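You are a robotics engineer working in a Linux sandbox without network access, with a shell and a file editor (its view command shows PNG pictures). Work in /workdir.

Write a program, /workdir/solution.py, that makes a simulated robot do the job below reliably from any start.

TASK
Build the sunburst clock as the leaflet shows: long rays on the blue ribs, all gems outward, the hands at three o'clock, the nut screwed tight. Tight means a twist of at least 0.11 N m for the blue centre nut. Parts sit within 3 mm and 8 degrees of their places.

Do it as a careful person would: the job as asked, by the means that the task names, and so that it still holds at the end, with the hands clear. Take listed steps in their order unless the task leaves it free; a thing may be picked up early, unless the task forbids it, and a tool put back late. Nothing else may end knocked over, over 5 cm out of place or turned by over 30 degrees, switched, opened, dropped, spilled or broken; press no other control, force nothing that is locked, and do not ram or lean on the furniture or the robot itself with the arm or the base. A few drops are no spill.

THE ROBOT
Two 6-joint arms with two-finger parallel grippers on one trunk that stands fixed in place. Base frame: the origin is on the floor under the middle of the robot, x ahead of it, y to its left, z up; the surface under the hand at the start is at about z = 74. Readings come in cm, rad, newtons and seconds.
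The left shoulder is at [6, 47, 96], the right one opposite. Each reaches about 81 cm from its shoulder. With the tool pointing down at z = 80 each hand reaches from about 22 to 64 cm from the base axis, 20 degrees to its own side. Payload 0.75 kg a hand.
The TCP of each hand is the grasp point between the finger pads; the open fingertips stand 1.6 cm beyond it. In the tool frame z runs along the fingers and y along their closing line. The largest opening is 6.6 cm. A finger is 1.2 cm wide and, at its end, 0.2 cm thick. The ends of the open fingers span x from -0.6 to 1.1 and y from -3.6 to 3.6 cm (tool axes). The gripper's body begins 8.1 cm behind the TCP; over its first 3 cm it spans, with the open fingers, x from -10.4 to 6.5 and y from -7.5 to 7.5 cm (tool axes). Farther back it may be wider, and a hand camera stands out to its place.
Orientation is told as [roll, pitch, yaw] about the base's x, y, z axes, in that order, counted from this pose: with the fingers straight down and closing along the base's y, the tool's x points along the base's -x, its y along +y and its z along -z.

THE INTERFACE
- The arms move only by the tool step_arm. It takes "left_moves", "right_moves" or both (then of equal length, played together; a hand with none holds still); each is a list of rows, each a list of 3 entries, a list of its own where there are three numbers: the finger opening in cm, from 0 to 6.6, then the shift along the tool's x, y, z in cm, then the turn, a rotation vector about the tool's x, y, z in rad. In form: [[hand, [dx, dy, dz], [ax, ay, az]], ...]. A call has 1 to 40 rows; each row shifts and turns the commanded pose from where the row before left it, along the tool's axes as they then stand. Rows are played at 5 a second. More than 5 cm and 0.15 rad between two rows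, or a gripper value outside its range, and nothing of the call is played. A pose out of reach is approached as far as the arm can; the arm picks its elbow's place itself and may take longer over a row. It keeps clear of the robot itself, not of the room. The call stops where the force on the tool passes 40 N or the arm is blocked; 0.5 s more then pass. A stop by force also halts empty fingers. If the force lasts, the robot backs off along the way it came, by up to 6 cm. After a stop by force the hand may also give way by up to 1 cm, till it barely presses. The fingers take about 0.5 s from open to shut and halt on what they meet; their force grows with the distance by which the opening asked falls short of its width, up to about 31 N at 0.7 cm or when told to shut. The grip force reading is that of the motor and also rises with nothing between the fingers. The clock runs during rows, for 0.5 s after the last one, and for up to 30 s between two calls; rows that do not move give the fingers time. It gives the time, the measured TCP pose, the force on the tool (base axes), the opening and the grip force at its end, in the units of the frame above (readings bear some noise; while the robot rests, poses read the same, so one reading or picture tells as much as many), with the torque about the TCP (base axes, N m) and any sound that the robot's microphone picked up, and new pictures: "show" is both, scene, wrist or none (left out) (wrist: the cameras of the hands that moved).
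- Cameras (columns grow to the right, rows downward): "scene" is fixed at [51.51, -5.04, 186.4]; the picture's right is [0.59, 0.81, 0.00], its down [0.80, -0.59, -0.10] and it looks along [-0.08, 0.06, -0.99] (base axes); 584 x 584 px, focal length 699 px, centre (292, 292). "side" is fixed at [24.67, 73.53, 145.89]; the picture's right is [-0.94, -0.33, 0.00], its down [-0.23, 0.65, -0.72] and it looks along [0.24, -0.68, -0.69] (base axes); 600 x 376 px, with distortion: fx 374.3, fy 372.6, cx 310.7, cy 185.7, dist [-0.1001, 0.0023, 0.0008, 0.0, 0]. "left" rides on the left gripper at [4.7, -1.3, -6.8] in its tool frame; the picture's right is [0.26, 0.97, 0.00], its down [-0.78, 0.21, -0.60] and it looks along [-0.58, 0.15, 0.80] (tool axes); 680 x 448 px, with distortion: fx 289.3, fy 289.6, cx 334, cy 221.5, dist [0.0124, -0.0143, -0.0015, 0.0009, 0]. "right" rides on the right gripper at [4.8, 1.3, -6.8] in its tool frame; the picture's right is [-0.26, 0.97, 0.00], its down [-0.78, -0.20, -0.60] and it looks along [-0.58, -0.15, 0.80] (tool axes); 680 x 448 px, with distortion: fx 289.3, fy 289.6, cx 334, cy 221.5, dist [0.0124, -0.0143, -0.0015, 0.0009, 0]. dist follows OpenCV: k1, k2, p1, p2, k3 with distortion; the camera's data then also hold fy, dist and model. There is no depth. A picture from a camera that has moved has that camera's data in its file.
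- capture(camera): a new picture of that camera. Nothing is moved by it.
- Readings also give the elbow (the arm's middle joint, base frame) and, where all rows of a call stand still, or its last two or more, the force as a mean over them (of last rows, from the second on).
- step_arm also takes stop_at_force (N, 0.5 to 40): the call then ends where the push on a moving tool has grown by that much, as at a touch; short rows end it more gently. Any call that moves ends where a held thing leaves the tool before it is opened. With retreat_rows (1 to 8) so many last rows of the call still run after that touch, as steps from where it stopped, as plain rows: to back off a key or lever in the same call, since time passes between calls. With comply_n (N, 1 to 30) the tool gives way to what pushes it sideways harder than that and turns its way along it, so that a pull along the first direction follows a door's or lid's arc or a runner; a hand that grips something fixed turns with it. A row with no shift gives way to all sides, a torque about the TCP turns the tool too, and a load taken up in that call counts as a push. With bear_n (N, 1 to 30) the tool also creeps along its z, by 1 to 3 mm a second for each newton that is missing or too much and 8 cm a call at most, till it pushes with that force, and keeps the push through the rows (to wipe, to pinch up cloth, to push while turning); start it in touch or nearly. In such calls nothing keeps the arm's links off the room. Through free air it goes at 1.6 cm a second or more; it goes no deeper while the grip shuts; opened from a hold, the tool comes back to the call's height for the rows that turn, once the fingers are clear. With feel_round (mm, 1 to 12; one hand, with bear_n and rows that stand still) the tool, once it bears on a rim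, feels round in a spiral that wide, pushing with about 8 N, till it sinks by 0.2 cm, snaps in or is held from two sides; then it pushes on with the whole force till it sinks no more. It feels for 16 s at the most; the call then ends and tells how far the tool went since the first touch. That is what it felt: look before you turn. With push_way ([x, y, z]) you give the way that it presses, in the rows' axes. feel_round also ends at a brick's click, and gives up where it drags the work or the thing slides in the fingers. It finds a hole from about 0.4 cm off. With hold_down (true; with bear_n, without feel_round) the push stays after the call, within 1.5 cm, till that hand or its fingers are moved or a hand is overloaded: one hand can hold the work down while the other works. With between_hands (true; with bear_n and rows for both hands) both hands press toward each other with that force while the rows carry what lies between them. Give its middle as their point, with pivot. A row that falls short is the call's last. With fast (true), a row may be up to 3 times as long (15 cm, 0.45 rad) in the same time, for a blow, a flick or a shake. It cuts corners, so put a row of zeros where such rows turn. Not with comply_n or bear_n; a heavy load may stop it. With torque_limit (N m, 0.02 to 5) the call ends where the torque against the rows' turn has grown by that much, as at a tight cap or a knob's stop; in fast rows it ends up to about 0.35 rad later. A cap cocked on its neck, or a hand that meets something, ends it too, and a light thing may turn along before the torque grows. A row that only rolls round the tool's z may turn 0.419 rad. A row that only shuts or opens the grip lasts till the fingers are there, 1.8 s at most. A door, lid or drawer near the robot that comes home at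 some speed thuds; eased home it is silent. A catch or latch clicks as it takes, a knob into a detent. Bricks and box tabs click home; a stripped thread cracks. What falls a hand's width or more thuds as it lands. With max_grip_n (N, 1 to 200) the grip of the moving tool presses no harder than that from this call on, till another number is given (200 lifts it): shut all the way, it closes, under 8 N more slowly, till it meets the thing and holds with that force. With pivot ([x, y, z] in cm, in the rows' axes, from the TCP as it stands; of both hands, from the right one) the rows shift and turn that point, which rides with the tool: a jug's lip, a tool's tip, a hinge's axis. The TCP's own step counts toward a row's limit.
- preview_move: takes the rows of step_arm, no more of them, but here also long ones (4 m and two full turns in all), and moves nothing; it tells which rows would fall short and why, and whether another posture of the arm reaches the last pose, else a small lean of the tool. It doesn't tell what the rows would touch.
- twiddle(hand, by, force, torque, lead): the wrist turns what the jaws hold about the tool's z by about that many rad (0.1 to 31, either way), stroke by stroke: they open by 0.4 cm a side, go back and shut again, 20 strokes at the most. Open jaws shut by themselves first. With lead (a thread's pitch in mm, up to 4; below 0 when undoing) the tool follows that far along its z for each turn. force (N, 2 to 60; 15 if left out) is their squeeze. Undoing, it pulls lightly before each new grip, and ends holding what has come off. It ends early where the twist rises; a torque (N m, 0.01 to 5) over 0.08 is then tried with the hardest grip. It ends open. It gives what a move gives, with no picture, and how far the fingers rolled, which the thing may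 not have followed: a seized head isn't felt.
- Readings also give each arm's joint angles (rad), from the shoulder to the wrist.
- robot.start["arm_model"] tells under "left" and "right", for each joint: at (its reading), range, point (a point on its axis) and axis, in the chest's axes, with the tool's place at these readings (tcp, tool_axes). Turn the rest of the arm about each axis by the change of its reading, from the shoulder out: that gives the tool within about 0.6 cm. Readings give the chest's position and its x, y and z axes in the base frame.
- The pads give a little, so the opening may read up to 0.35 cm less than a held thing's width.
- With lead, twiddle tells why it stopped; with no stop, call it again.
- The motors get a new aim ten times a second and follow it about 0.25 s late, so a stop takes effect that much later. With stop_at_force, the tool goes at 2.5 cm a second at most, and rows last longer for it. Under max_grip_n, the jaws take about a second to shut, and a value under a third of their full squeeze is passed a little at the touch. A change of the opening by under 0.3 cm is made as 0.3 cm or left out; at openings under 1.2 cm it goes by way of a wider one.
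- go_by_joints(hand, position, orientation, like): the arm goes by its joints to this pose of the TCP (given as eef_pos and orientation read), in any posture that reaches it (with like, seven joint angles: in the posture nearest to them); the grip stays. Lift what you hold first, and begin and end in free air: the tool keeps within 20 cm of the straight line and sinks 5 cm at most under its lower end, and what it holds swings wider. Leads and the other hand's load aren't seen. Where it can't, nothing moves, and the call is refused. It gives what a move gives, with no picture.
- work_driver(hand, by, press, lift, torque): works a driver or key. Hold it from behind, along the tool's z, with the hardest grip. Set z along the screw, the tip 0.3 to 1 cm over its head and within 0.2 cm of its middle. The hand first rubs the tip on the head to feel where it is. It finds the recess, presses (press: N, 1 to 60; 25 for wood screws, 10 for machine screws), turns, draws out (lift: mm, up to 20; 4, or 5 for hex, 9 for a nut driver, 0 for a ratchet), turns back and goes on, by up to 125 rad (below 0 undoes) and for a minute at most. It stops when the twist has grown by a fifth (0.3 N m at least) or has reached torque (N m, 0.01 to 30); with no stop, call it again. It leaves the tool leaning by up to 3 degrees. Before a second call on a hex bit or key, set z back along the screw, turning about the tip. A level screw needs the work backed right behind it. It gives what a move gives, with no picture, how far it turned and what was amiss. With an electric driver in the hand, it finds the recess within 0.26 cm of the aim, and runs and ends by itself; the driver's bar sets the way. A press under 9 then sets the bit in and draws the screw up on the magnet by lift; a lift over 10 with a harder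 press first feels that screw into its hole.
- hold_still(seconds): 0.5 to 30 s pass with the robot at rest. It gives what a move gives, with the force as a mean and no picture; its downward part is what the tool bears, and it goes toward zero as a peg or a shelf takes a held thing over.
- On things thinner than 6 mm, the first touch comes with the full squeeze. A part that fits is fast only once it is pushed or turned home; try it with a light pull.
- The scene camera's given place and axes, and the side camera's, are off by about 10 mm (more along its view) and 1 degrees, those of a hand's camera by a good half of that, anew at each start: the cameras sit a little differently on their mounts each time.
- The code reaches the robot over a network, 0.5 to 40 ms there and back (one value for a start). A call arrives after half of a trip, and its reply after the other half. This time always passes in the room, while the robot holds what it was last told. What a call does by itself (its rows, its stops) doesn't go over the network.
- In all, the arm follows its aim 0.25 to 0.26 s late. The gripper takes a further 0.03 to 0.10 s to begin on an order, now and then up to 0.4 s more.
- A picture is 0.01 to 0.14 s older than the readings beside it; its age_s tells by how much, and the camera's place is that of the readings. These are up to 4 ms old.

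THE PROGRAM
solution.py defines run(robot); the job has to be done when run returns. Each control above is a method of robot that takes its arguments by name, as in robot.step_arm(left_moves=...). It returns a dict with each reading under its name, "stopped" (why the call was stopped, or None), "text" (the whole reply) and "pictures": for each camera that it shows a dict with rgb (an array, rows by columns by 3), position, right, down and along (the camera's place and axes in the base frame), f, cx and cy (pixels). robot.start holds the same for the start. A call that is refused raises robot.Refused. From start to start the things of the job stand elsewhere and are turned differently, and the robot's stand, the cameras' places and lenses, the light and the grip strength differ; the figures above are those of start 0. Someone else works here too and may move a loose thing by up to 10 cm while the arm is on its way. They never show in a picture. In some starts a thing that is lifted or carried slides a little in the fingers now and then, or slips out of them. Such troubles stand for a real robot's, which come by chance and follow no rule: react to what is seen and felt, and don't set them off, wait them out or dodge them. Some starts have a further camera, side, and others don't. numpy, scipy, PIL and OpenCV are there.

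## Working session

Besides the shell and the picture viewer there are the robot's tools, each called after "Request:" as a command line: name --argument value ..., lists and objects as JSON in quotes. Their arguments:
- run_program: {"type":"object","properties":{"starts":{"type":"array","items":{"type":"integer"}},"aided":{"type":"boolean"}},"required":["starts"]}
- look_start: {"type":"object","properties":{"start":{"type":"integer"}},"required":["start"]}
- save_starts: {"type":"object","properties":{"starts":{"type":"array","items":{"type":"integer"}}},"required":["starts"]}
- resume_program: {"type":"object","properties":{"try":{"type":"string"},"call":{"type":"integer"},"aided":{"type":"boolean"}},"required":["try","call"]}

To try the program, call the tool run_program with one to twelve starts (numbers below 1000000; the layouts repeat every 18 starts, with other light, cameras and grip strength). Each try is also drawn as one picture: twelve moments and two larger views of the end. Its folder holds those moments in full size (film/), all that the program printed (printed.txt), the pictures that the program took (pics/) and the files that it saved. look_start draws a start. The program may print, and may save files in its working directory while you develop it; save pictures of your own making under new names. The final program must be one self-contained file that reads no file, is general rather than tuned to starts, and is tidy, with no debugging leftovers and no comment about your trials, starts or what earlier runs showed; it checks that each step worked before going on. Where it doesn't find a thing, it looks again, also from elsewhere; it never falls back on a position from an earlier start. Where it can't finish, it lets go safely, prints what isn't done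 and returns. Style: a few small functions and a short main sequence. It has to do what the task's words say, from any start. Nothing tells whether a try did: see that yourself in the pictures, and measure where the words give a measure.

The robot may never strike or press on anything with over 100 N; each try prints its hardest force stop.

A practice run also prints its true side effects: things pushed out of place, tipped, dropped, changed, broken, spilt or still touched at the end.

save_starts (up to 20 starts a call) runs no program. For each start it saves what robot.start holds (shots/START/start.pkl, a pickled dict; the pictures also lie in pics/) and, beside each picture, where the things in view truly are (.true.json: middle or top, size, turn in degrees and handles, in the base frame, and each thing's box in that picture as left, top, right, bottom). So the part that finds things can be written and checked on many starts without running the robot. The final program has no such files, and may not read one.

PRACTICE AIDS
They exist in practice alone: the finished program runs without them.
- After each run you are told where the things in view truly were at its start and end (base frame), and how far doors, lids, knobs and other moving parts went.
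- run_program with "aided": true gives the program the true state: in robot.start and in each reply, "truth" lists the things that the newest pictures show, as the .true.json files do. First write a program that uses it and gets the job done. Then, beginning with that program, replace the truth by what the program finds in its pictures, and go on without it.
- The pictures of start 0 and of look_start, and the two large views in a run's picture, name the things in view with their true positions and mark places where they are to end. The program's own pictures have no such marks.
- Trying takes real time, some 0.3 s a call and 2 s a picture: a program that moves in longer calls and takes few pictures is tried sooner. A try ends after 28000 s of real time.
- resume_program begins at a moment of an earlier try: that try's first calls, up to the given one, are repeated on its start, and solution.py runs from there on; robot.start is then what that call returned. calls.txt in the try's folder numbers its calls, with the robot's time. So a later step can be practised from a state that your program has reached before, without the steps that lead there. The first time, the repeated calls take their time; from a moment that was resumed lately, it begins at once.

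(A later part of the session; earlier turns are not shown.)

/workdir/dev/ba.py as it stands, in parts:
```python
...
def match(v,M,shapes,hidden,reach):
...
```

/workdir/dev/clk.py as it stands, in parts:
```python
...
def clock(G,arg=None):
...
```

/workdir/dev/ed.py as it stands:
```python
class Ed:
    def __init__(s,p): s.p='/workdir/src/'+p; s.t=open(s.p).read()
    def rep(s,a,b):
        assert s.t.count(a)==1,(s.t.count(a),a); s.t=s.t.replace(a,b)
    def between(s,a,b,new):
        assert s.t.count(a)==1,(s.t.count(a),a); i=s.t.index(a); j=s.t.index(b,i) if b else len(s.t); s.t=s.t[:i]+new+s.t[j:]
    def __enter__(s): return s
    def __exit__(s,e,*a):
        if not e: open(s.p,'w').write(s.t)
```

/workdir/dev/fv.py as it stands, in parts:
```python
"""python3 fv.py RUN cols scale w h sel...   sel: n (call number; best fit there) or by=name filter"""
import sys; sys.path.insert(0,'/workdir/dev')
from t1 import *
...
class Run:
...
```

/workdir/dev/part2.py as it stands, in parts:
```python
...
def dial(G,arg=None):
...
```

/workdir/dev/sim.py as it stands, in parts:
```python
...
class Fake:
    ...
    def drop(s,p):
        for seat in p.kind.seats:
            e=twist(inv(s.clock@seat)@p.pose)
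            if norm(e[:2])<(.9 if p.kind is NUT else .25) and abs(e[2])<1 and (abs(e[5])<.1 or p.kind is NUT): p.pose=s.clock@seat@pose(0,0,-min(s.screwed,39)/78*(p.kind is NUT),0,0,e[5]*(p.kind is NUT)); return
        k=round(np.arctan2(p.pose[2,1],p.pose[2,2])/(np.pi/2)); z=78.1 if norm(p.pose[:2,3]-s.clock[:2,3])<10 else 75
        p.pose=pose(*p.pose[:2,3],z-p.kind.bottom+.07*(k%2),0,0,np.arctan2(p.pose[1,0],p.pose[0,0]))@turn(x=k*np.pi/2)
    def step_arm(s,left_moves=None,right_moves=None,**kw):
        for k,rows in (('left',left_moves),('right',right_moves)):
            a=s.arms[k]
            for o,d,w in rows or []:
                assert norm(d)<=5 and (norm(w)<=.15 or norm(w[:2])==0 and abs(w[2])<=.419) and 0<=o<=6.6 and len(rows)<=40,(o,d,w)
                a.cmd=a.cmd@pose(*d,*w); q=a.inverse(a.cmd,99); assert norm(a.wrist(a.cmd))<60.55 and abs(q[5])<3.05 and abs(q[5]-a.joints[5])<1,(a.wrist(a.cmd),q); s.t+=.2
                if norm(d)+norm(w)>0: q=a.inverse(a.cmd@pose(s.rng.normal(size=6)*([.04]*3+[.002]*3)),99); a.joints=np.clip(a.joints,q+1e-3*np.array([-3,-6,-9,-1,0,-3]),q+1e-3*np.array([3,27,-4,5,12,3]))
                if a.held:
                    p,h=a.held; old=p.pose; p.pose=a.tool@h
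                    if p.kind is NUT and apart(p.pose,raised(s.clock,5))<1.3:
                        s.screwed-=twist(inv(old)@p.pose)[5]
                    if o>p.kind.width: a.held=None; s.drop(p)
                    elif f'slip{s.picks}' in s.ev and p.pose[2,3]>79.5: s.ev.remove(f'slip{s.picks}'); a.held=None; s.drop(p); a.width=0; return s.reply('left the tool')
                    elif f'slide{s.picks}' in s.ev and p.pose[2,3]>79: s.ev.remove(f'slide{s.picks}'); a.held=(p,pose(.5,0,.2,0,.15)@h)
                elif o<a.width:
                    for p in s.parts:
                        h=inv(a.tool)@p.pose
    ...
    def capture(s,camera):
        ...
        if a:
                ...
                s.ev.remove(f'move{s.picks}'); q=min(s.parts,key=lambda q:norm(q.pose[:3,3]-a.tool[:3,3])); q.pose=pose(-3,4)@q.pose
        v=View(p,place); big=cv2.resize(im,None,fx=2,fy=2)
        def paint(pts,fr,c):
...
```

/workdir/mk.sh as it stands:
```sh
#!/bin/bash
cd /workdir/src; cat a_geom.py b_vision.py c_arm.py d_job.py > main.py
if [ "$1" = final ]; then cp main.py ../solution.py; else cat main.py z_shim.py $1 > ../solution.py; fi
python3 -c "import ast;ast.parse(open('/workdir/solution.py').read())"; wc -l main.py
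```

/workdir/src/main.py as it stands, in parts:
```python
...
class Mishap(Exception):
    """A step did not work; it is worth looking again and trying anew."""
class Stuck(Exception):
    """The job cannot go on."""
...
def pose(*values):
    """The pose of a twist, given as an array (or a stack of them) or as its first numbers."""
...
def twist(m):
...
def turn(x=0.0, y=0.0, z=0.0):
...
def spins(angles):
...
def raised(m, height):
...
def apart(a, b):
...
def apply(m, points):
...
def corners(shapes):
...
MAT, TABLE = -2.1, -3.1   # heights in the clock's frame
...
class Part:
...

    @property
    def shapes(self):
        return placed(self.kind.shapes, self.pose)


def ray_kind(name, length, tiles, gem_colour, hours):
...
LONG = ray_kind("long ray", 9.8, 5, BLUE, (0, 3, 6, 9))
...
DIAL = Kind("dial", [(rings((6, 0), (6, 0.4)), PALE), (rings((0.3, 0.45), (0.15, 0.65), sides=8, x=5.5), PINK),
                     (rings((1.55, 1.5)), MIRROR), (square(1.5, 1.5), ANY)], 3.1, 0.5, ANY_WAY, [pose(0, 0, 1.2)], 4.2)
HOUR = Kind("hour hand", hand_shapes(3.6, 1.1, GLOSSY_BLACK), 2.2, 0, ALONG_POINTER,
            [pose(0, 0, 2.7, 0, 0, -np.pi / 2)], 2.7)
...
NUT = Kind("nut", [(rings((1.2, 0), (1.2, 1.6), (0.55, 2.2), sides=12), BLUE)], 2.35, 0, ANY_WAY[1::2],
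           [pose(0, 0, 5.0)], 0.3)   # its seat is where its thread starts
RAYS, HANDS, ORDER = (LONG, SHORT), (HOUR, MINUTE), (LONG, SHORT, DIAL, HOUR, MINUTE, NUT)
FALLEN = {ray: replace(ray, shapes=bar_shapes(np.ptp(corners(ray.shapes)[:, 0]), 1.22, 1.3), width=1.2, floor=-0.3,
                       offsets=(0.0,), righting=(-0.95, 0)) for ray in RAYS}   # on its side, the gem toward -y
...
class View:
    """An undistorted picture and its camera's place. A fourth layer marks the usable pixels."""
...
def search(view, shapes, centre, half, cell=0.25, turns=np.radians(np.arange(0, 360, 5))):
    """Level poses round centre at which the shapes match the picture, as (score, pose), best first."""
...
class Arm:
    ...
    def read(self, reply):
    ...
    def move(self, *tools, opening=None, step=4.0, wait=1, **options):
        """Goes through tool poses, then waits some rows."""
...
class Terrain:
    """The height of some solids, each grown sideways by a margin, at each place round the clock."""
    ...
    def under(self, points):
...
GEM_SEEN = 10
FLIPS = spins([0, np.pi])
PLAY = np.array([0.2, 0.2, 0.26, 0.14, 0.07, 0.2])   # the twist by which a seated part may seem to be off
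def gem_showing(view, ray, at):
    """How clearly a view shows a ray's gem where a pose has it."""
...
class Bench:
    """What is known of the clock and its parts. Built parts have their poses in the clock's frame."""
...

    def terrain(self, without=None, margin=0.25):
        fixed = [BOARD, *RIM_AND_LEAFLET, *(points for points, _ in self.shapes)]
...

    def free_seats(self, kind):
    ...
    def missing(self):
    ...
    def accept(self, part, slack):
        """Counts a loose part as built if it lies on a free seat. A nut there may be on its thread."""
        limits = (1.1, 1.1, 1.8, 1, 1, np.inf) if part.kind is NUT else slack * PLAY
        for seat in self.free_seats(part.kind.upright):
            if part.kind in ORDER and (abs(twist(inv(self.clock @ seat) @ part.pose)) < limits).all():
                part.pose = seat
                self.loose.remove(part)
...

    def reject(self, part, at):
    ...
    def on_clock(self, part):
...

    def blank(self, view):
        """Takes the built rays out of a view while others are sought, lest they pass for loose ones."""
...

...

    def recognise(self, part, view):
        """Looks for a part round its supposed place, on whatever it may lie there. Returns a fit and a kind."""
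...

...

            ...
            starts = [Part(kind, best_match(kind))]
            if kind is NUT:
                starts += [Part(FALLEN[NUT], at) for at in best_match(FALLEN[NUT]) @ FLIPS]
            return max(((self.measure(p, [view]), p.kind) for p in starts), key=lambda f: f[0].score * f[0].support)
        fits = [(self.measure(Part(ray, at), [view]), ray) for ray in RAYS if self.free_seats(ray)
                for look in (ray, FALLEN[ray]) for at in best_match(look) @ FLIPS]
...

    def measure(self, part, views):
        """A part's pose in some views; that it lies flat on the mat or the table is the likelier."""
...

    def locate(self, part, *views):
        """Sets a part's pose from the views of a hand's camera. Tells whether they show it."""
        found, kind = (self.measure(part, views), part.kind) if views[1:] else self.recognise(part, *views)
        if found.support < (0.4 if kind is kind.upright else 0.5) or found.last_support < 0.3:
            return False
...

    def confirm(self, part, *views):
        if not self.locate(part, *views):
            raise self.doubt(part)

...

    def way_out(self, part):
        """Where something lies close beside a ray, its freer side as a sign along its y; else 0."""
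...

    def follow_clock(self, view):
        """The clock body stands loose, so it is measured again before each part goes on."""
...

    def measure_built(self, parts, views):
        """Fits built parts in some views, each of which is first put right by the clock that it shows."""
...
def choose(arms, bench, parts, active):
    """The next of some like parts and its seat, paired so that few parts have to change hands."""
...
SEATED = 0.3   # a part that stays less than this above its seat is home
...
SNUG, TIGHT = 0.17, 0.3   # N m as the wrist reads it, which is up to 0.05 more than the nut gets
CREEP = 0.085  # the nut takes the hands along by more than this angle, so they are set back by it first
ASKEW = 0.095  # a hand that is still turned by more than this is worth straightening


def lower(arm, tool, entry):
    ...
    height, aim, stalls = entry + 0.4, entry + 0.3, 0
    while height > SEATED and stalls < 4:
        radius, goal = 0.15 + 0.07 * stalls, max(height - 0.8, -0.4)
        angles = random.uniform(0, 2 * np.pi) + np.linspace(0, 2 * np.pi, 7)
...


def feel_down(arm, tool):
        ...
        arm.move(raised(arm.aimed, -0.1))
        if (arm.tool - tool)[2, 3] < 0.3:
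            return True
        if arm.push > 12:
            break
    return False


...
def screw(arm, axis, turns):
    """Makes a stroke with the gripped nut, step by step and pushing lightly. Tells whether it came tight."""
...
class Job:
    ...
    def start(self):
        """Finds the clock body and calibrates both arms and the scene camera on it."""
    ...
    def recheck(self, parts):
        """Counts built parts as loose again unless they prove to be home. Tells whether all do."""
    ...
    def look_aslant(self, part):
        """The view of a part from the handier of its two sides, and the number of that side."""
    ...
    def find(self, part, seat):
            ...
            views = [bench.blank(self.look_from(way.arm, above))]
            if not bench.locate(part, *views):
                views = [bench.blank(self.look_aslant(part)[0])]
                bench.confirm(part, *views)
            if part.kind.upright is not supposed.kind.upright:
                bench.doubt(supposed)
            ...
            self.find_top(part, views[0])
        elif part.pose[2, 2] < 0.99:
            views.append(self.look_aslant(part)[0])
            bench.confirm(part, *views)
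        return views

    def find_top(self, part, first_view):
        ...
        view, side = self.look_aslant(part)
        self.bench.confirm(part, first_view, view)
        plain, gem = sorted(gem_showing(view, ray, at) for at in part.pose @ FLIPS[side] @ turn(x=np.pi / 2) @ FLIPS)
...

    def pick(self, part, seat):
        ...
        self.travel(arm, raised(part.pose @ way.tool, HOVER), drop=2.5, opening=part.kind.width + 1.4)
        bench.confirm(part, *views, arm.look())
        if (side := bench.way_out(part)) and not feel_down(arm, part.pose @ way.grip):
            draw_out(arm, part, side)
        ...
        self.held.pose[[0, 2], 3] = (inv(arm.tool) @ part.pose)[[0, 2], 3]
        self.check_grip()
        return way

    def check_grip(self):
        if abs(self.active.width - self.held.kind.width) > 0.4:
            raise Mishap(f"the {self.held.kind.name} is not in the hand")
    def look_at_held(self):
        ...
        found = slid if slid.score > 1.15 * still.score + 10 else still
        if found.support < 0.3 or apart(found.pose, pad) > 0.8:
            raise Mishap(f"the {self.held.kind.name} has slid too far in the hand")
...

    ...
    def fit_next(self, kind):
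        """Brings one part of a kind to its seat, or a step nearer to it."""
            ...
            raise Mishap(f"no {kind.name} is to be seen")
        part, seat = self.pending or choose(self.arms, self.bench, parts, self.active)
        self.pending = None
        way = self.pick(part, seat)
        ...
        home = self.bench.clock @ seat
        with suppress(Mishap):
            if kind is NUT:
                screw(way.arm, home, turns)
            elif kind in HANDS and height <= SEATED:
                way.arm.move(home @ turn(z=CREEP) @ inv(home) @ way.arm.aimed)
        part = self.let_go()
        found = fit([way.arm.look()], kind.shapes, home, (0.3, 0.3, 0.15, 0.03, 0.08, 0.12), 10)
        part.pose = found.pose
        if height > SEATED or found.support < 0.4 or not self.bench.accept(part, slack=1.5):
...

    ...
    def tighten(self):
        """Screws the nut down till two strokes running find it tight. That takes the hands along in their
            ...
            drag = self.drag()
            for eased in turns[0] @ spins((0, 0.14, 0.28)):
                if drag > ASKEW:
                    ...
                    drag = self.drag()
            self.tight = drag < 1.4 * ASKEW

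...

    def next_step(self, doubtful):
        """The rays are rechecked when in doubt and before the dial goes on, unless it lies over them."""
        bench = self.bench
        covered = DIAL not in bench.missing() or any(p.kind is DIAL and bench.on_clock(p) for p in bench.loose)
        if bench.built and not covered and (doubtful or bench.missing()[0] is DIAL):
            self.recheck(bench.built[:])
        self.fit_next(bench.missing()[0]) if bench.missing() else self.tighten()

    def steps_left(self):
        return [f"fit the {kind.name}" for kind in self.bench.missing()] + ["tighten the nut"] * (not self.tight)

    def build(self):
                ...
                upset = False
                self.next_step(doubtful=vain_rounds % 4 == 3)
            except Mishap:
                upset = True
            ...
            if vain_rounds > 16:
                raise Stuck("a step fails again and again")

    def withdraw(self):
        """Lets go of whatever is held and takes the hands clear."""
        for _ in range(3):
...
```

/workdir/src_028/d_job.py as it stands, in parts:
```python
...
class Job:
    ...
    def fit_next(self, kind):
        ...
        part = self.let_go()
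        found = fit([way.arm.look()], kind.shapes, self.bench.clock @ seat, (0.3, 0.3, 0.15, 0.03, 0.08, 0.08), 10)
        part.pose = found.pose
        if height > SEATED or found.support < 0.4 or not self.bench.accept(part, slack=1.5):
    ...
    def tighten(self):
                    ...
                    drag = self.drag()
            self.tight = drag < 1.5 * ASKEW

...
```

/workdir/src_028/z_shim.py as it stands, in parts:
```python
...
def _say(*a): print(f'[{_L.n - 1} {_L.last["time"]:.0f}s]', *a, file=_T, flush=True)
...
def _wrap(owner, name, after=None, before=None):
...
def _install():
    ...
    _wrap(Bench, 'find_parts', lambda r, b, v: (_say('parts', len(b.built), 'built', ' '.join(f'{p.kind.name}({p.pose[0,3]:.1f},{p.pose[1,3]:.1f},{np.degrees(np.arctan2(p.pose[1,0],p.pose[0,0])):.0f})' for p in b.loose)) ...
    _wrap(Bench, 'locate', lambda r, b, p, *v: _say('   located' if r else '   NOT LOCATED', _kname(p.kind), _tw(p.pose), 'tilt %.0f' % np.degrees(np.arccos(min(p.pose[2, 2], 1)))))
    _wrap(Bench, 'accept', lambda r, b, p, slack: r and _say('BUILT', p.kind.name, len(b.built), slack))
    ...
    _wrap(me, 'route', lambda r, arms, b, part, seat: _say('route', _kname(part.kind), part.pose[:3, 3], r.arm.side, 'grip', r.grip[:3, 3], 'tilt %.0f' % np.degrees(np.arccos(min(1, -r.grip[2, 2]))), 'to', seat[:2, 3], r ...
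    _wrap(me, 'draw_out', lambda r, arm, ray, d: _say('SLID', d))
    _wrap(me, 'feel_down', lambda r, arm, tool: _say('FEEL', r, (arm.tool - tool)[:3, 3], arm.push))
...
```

View /workdir/pics/m.png

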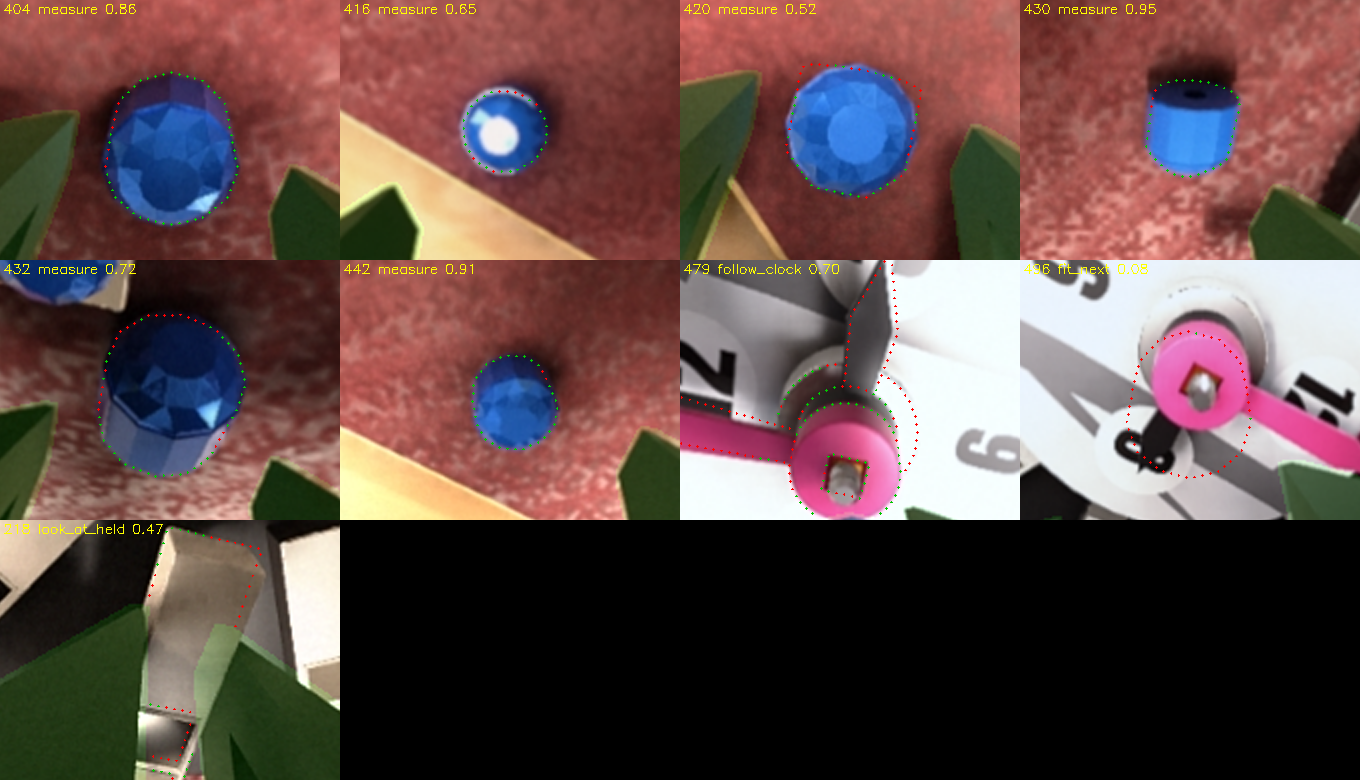

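```bash
cd /workdir; cat > /tmp/e4.py <<'EOF'
import sys; sys.path.insert(0,'/workdir/dev')
from ed import Ed
with Ed('d_job.py') as e:
    e.rep('''CREEP = 0.085  # the nut takes the hands along by more than this angle, so they are set back by it first
ASKEW = 0.095  # a hand that is still turned by more than this is worth straightening
''','''ASKEW = 0.09   # a hand that is turned by more than this is worth straightening
''')
    e.rep('''        with suppress(Mishap):
            if kind is NUT:
                screw(way.arm, home, turns)
            elif kind in HANDS and height <= SEATED:
                way.arm.move(home @ turn(z=CREEP) @ inv(home) @ way.arm.aimed)
''','''        if kind is NUT:
            with suppress(Mishap):
                screw(way.arm, home, turns)
''')
    e.rep("(0.3, 0.3, 0.15, 0.03, 0.08, 0.12), 10)\n        part.pose = found.pose","(0.3, 0.3, 0.15, 0.03, 0.08, 0.08), 10)\n        part.pose = found.pose")
    e.rep("spins((0, 0.14, 0.28))","spins((0.1, 0.2, 0.3, 0.4))")
    e.rep("self.tight = drag < 1.4 * ASKEW","self.tight = drag < 1.5 * ASKEW")
    # feel_down
    e.rep('''        if (arm.tool - tool)[2, 3] < 0.3:
            return True
        if arm.push > 12:
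            break
    return False
''','''        if (arm.tool - tool)[2, 3] < 0.3 or arm.push > 12:
            break
    return (arm.tool - tool)[2, 3] < 0.5 or arm.push < 8
''')
    # lower
    e.rep("    while height > SEATED and stalls < 4:\n","    while height > SEATED * min(0.5 + stalls / 4, 1) and stalls < 4:\n")
    e.rep("if found.support < 0.3 or apart(found.pose, pad) > 0.8:","if max(still.support, slid.support) < 0.3 or apart(found.pose, pad) > 0.8:")
    # recognise with several views
    e.between('''    def recognise(self, part, view):''','''    def measure(self''','''    def recognise(self, part, views):
        """Looks for a part round its supposed place, on whatever it may lie there. Returns a fit and a kind."""
        kind, below = part.kind.upright, self.terrain(part).under(corners(part.shapes))
        floors = {round(z, 1) for z in (part.pose[2, 3] + part.kind.bottom, *np.quantile(below, (0.2, 0.8), method="nearest"))}

        def best_match(look):
            return max((search(views[0], look.shapes, (*part.pose[:2, 3], floor - look.bottom), (3, 3), 0.2)[0]
                        for floor in floors), key=lambda match: match[0])[1]

        def merit(found, look):
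            if kind in RAYS:
                return found.score + 3 * max(gem_showing(views[0], look, found.pose), GEM_SEEN)
            return found.score * found.support * (1.2 if look is kind else 1)

        if kind in RAYS:
            starts = [Part(ray, at) for ray in RAYS if self.free_seats(ray)
                      for look in (ray, FALLEN[ray]) for at in best_match(look) @ FLIPS]
        else:
            starts = [Part(kind, best_match(kind))]
        if kind is NUT:
            starts += [Part(FALLEN[NUT], at) for at in best_match(FALLEN[NUT]) @ FLIPS]
        return max(((self.measure(start, views), start.kind) for start in starts), key=lambda pair: merit(*pair))

''')
    e.between('''    def locate(self, part, *views):''','''        if found.support < (0.4''','''    def locate(self, part, views, anew=False):
        """Sets a part's pose from some views, and if it is sought anew its kind too. Tells whether they show it."""
        found, kind = self.recognise(part, views) if anew else (self.measure(part, views), part.kind)
''')
    e.rep('''    def confirm(self, part, *views):
        if not self.locate(part, *views):''','''    def confirm(self, part, views, anew=False):
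        if not self.locate(part, views, anew):''')
    e.rep('''            if not bench.locate(part, *views):
                views = [bench.blank(self.look_aslant(part)[0])]
                bench.confirm(part, *views)
''','''            if not bench.locate(part, views, anew=True):
                views = [bench.blank(self.look_aslant(part)[0])]
                bench.confirm(part, views, anew=True)
''')
    e.rep('''        elif part.pose[2, 2] < 0.99:
            views.append(self.look_aslant(part)[0])
            bench.confirm(part, *views)
''','''        elif part.pose[2, 2] < 0.99 or part.kind is FALLEN[NUT]:
            views.append(self.look_aslant(part)[0])
            bench.confirm(part, views, anew=part.kind.upright is NUT)
''')
    e.rep("self.bench.confirm(part, first_view, view)","self.bench.confirm(part, [first_view, view])")
    e.rep("bench.confirm(part, *views, arm.look())","bench.confirm(part, [*views, arm.look()])")
    # out from under
    e.rep("def way_out(self, part):","def freer_side(self, part):")
    e.rep("bench.way_out(part)","bench.freer_side(part)")
    e.rep('''    def follow_clock(self, view):''','''    def way_from_under(self, part):
        """The shift that gets a part out from under the clock's rim and rays; mostly none."""
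        roof = Terrain(self.clock, [apply(self.clock, points) for points, _ in self.shapes], margin=0.5)
        outward = (part.pose - self.clock)[:3, 3] * (1, 1, 0)
        shifts = np.outer(np.arange(0, 7, 0.5), outward / (norm(outward) + 1e-9))
        clear = roof.under(corners(part.shapes) + shifts[:, None]).max(1) < self.clock[2, 3] - 1
        return shifts[clear.argmax() * (part.pose[2, 3] < self.clock[2, 3] - 0.5)]

    def follow_clock(self, view):''')
    e.rep('''        self.check_grip()
        return way
''','''        self.check_grip()
        if (shift := bench.way_from_under(part)).any():
            arm.move(raised(arm.aimed, 0.4), pose(*shift[:2], 0.4) @ arm.aimed, step=1.0)
        return way
''')
    # undo of the dial
    e.rep('''        for seat in self.free_seats(part.kind.upright):
            if part.kind in ORDER and (abs(twist(inv(self.clock @ seat) @ part.pose)) < limits).all():
''','''        for seat in self.free_seats(part.kind) * (part.kind in (*RAYS, self.missing()[0])):
            if (abs(twist(inv(self.clock @ seat) @ part.pose)) < limits).all():
''')
    e.rep('''        """Counts a loose part as built if it lies on a free seat. A nut there may be on its thread."""''',
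          '''        """Counts a loose part as built if it is due and lies on a free seat. A nut there may be on its thread."""''')
    e.rep('''        part, seat = self.pending or choose(self.arms, self.bench, parts, self.active)
''','''        resumed = self.pending and self.pending[0] in parts
        part, seat = self.pending if resumed else choose(self.arms, self.bench, parts, self.active)
''')
    e.rep('''    def blank(self, view):''','''    def dial_astray(self):
        return any(part.kind is DIAL and self.on_clock(part) for part in self.loose)

    def blank(self, view):''')
    e.between('''    def next_step(self, doubtful):''','''    def steps_left''','''    def next_step(self, doubtful):
        """The rays are rechecked when in doubt, and before and after the dial goes on. It comes off again for them."""
        bench, due = self.bench, self.bench.missing()[0]
        if bench.rays and not bench.dial_astray() and (due in (DIAL, HOUR) or (doubtful and due in RAYS)):
            if not self.recheck(bench.rays) and due is HOUR:
                bench.reject(bench.built[-1], bench.clock @ DIAL.seats[0])
        self.fit_next(DIAL if bench.dial_astray() else bench.missing()[0])

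''')
    e.rep('''                self.next_step(doubtful=vain_rounds % 4 == 3)
''','''                if self.bench.missing():
                    self.next_step(doubtful=vain_rounds % 4 == 3)
                else:
                    self.tighten()
''')
    e.rep('''                raise Stuck("a step fails again and again")
''','''                raise Stuck("a step fails again and again")
        if not self.recheck(self.bench.rays):
            raise Stuck("a ray has come off under the finished hands")
''')
    e.rep('''    def terrain(self, without''','''    @property
    def rays(self):
        return [part for part in self.built if part.kind in RAYS]

    def terrain(self, without''')
with Ed('z_shim.py') as e:
    e.rep("lambda r, b, p, *v: _say('   located'","lambda r, b, p, *v, **k: _say('   located'")
    e.rep("    _wrap(me, 'draw_out'","    _wrap(Bench, 'way_from_under', lambda r, b, p: r.any() and _say('UNDER', r))\n    _wrap(me, 'draw_out'")
EOF
python3 /tmp/e4.py; ./mk.sh
cat > /tmp/k8.py <<'EOF'
import sys,glob; sys.path.insert(0,'/workdir/dev')
from fv import *
exec(open("/workdir/src/main.py").read())
for run in sorted(glob.glob('/workdir/runs/0[23][038]_start*')):
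    try: r=Run(run)
    except Exception: continue
    F=[f for f in r.fits if f['by']=='measure_built' and f['name']=='clock']
    states=[s for s in r.recs if s['what']=='state']
    if not F or not states or len(states[-1]['built'])<16: continue
    s=states[-1]; K=[*ORDER,*FALLEN.values()]
    b=Bench(F[-1]['guess']); b.built=[Part(K[k], min(K[k].seats, key=lambda s: norm(s - m))) for k, m in s['built']]
    views=[r.views(f)[0] for f in F[-3:]]
    R=list(b.measure_built(b.rays,views))
    print(run[-10:],'sup',np.sort([f.support for f in R])[:4].round(2),'off',np.max([abs(twist(inv(b.clock@p.pose)@f.pose))/PLAY for p,f in zip(b.rays,R)],0).round(2),flush=True)
EOF
python3 /tmp/k8.py
```

```text
1241 main.py
23_start37 sup [0.67 0.74 0.84 0.85] off [0.44 0.19 0.26 0.41 0.74 0.1 ]
23_start43 sup [0.68 0.74 0.9  0.91] off [0.41 0.17 0.26 0.32 0.6  0.08]
23_start50 sup [0.79 0.8  0.81 0.82] off [0.38 0.21 0.21 0.42 0.57 0.1 ]
28_start57 sup [0.77 0.89 0.89 0.9 ] off [0.61 0.22 0.17 0.28 0.69 0.06]
28_start67 sup [0.77 0.8  0.9  0.92] off [0.41 0.15 0.19 0.27 0.65 0.06]
28_start69 sup [0.73 0.73 0.85 0.9 ] off [0.45 0.2  0.21 0.4  0.68 0.13]
30_start58 sup [0.76 0.79 0.83 0.84] off [0.45 0.19 0.14 0.45 0.59 0.1 ]
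30_start59 sup [0.09 0.75 0.8  0.86] off [3.48 1.99 0.79 0.24 0.7  0.14]
30_start65 sup [0.84 0.85 0.92 0.96] off [0.43 0.18 0.22 0.33 0.69 0.07]
30_start70 sup [0.76 0.78 0.92 0.93] off [0.58 0.12 0.15 0.32 0.57 0.06]
30_start80 sup [0.82 0.93 0.94 0.95] off [0.37 0.16 0.22 0.33 0.74 0.1 ]
```

```bash
cd /workdir; python3 - <<'EOF'
p='/workdir/dev/sim.py'; t=open(p).read()
t=t.replace("and abs(e[2])<1 and","and abs(e[2])<(3 if p.kind is NUT else 1) and")
t=t.replace("        v=View(p,place); big=","""        dial=[q for q in s.parts if q.kind is DIAL][0]; seated=[q for q in s.parts if q.kind is LONG and q.pose[2,3]>77.5]
        if 'knock' in s.ev and apart(dial.pose,raised(s.clock,1.2))<.01:
            s.ev.remove('knock'); seated[0].pose=s.clock@pose(-6,-24,MAT+.58,0,0,.7)
        if 'under' in s.ev and len(seated)==4 and sum(q.pose[2,3]>77.5 for q in s.parts)==12 and a and not any(x.held for x in s.arms.values()):
            s.ev.remove('under'); dial.pose=s.clock@pose(-1,-18.3,MAT,0,0,1)
        v=View(p,place); big=""")
t=t.replace("apart(p.pose,raised(s.clock,5))<1.3","apart(p.pose,raised(s.clock,5))<2.3")
open(p,'w').write(t)
EOF
cd dev; export OMP_NUM_THREADS=1 OPENBLAS_NUM_THREADS=1; (python3 sim.py 0 knock under & python3 sim.py 13 knock; wait); for s in 0 13; do grep "BUILT dial\|REJECT\|MISHAP\|UNDER\|TIGHT\|PUT DOWN dial\|BUILT long\|DRAG" /tmp/sim$s/trace.txt | cut -c1-130 | head -24; done
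```

```text
Stopped because a step fails again and again. Not done: fit the long ray, fit the dial, fit the hour hand, fit the minute hand, fit the nut, tighten the nut
cpu 164 sim 1023.500000000084 calls 512
seated 11 picks 16 screwed 0
Stopped because a step fails again and again. Not done: fit the long ray, fit the dial, fit the hour hand, fit the minute hand, fit the nut, tighten the nut
cpu 190 sim 1245.6000000001288 calls 579
seated 11 picks 16 screwed 0
[48 101s] BUILT long ray 1 1.5
[64 128s] BUILT long ray 2 1.5
[93 184s] BUILT long ray 3 1.5
[110 215s] BUILT long ray 4 1.5
[265 484s] MISHAP the dial cannot be taken from where it seemed to be
[283 526s] UNDER [-0.14 -2.5  -0.  ]
[297 558s] BUILT dial 13 1.5
[304 578s] REJECT long ray [ 8.82  0.03  0.34  0.12  0.08 -2.23]
[304 578s] REJECT dial [ 0.  -0.   1.2  0.   0.  -0. ]
[316 596s] PUT DOWN dial [ 36.61 -22.31  75.03]
[332 642s] MISHAP the long ray cannot be taken from where it seemed to be
[340 661s] MISHAP the long ray cannot be taken from where it seemed to be
[368 724s] MISHAP the long ray cannot be taken from where it seemed to be
[377 753s] MISHAP the long ray cannot be taken from where it seemed to be
[385 771s] MISHAP the long ray cannot be taken from where it seemed to be
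[394 798s] MISHAP the long ray cannot be taken from where it seemed to be
[426 871s] MISHAP the long ray cannot be taken from where it seemed to be
[434 890s] MISHAP the long ray cannot be taken from where it seemed to be
[446 917s] MISHAP the long ray cannot be taken from where it seemed to be
[458 941s] MISHAP the long ray cannot be taken from where it seemed to be
[496 1040s] MISHAP the long ray cannot be taken from where it seemed to be
[504 1057s] MISHAP the long ray cannot be taken from where it seemed to be
[520 1105s] MISHAP the long ray cannot be taken from where it seemed to be
[532 1125s] MISHAP the long ray cannot be taken from where it seemed to be
[49 99s] BUILT long ray 1 1.5
[65 126s] BUILT long ray 2 1.5
[94 180s] BUILT long ray 3 1.5
[125 245s] BUILT long ray 4 1.5
[277 509s] BUILT dial 13 1.5
[283 526s] REJECT long ray [ -0.29  -8.43   0.7   -0.42  -1.41 -93.79]
[283 526s] REJECT dial [ 0.   0.   1.2  0.   0.  -0. ]
[296 554s] PUT DOWN dial [ 38.11 -27.3   75.04]
[300 564s] MISHAP the long ray cannot be taken from where it seemed to be
[308 581s] MISHAP the long ray cannot be taken from where it seemed to be
[336 641s] MISHAP the long ray cannot be taken from where it seemed to be
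[344 659s] MISHAP the long ray cannot be taken from where it seemed to be
[352 677s] MISHAP the long ray cannot be taken from where it seemed to be
[360 696s] MISHAP the long ray cannot be taken from where it seemed to be
[392 766s] MISHAP the long ray cannot be taken from where it seemed to be
[400 783s] MISHAP the long ray cannot be taken from where it seemed to be
[408 798s] MISHAP the long ray cannot be taken from where it seemed to be
[416 816s] MISHAP the long ray cannot be taken from where it seemed to be
[444 878s] MISHAP the long ray cannot be taken from where it seemed to be
[452 893s] MISHAP the long ray cannot be taken from where it seemed to be
[460 912s] MISHAP the long ray cannot be taken from where it seemed to be
[468 927s] MISHAP the long ray cannot be taken from where it seemed to be
[496 991s] MISHAP the long ray cannot be taken from where it seemed to be
[508 1017s] MISHAP the long ray cannot be taken from where it seemed to be
```

```bash
cd /workdir; cat > /tmp/e5.py <<'EOF'
import sys; sys.path.insert(0,'/workdir/dev')
from ed import Ed
with Ed('d_job.py') as e:
    e.rep('''                bench.reject(bench.built[-1], bench.clock @ DIAL.seats[0])
''','''                bench.reject(bench.built[-1], bench.clock @ DIAL.seats[0])
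                raise Mishap("a ray is missing under the dial")
''')
EOF
python3 /tmp/e5.py; ./mk.sh; cd dev; export OMP_NUM_THREADS=1 OPENBLAS_NUM_THREADS=1; (python3 sim.py 0 knock under & python3 sim.py 13 knock; wait); for s in 0 13; do grep "BUILT dial\|REJECT\|MISHAP\|UNDER\|TIGHT\|PUT DOWN dial\|BUILT long\|DRAG\|parts 11" /tmp/sim$s/trace.txt | cut -c1-170 | head -24; done
```

```text
1242 main.py
cpu 81 sim 1148.4000000000922 calls 648
seated 15 picks 40 screwed 40.55400522576326
cpu 84 sim 1187.0000000000973 calls 682
seated 15 picks 49 screwed 40.81424443386928
[48 101s] BUILT long ray 1 1.5
[64 128s] BUILT long ray 2 1.5
[93 184s] BUILT long ray 3 1.5
[110 215s] BUILT long ray 4 1.5
[265 484s] MISHAP the dial cannot be taken from where it seemed to be
[283 526s] UNDER [-0.14 -2.5  -0.  ]
[297 558s] BUILT dial 13 1.5
[304 578s] REJECT long ray [ 8.82  0.03  0.34  0.12  0.08 -2.23]
[304 578s] REJECT dial [ 0.  -0.   1.2  0.   0.  -0. ]
[304 578s] MISHAP a ray is missing under the dial
[308 587s] parts 11 built nut(43.6,25.2,25) long ray(37.6,-25.3,40) hour hand(47.1,-42.6,-150) minute hand(42.1,-38.3,0) dial(43.4,-1.3,0)
[320 613s] PUT DOWN dial [ 50.11 -26.31  75.03]
[336 635s] BUILT long ray 12 1.5
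[361 687s] BUILT dial 13 1.5
[672 1160s] DRAG 0.1
[672 1160s] TIGHT True
[49 99s] BUILT long ray 1 1.5
[65 126s] BUILT long ray 2 1.5
[94 180s] BUILT long ray 3 1.5
[125 245s] BUILT long ray 4 1.5
[277 509s] BUILT dial 13 1.5
[283 526s] REJECT long ray [ -0.29  -8.43   0.7   -0.42  -1.41 -93.79]
[283 526s] REJECT dial [ 0.   0.   1.2  0.   0.  -0. ]
[283 526s] MISHAP a ray is missing under the dial
[287 535s] parts 11 built nut(42.3,20.7,10) long ray(37.6,-30.0,40) hour hand(47.6,-48.8,35) minute hand(42.1,-43.3,0) dial(44.8,-6.5,-90)
[299 558s] PUT DOWN dial [ 50.11 -27.3   75.04]
[315 584s] BUILT long ray 12 1.5
[341 644s] BUILT dial 13 1.5
[638 1121s] DRAG 0.2
[638 1121s] TIGHT True
```

```bash
cd /workdir; ls; cat mk.sh; wc -l src/*.py; ls -d 0* 2>/dev/null | tail -5; ls tries 2>/dev/null | tail
```

```text
dev
lst.py
mk.sh
pics
runs
shots
solution.py
src
src_023
src_028
src_old1
start0
#!/bin/bash
cd /workdir/src; cat a_geom.py b_vision.py c_arm.py d_job.py > main.py
if [ "$1" = final ]; then cp main.py ../solution.py; else cat main.py z_shim.py $1 > ../solution.py; fi
python3 -c "import ast;ast.parse(open('/workdir/solution.py').read())"; wc -l main.py
   191 src/a_geom.py
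   147 src/b_vision.py
   241 src/c_arm.py
   663 src/d_job.py
  1242 src/main.py
   100 src/z_shim.py
  2584 total
```

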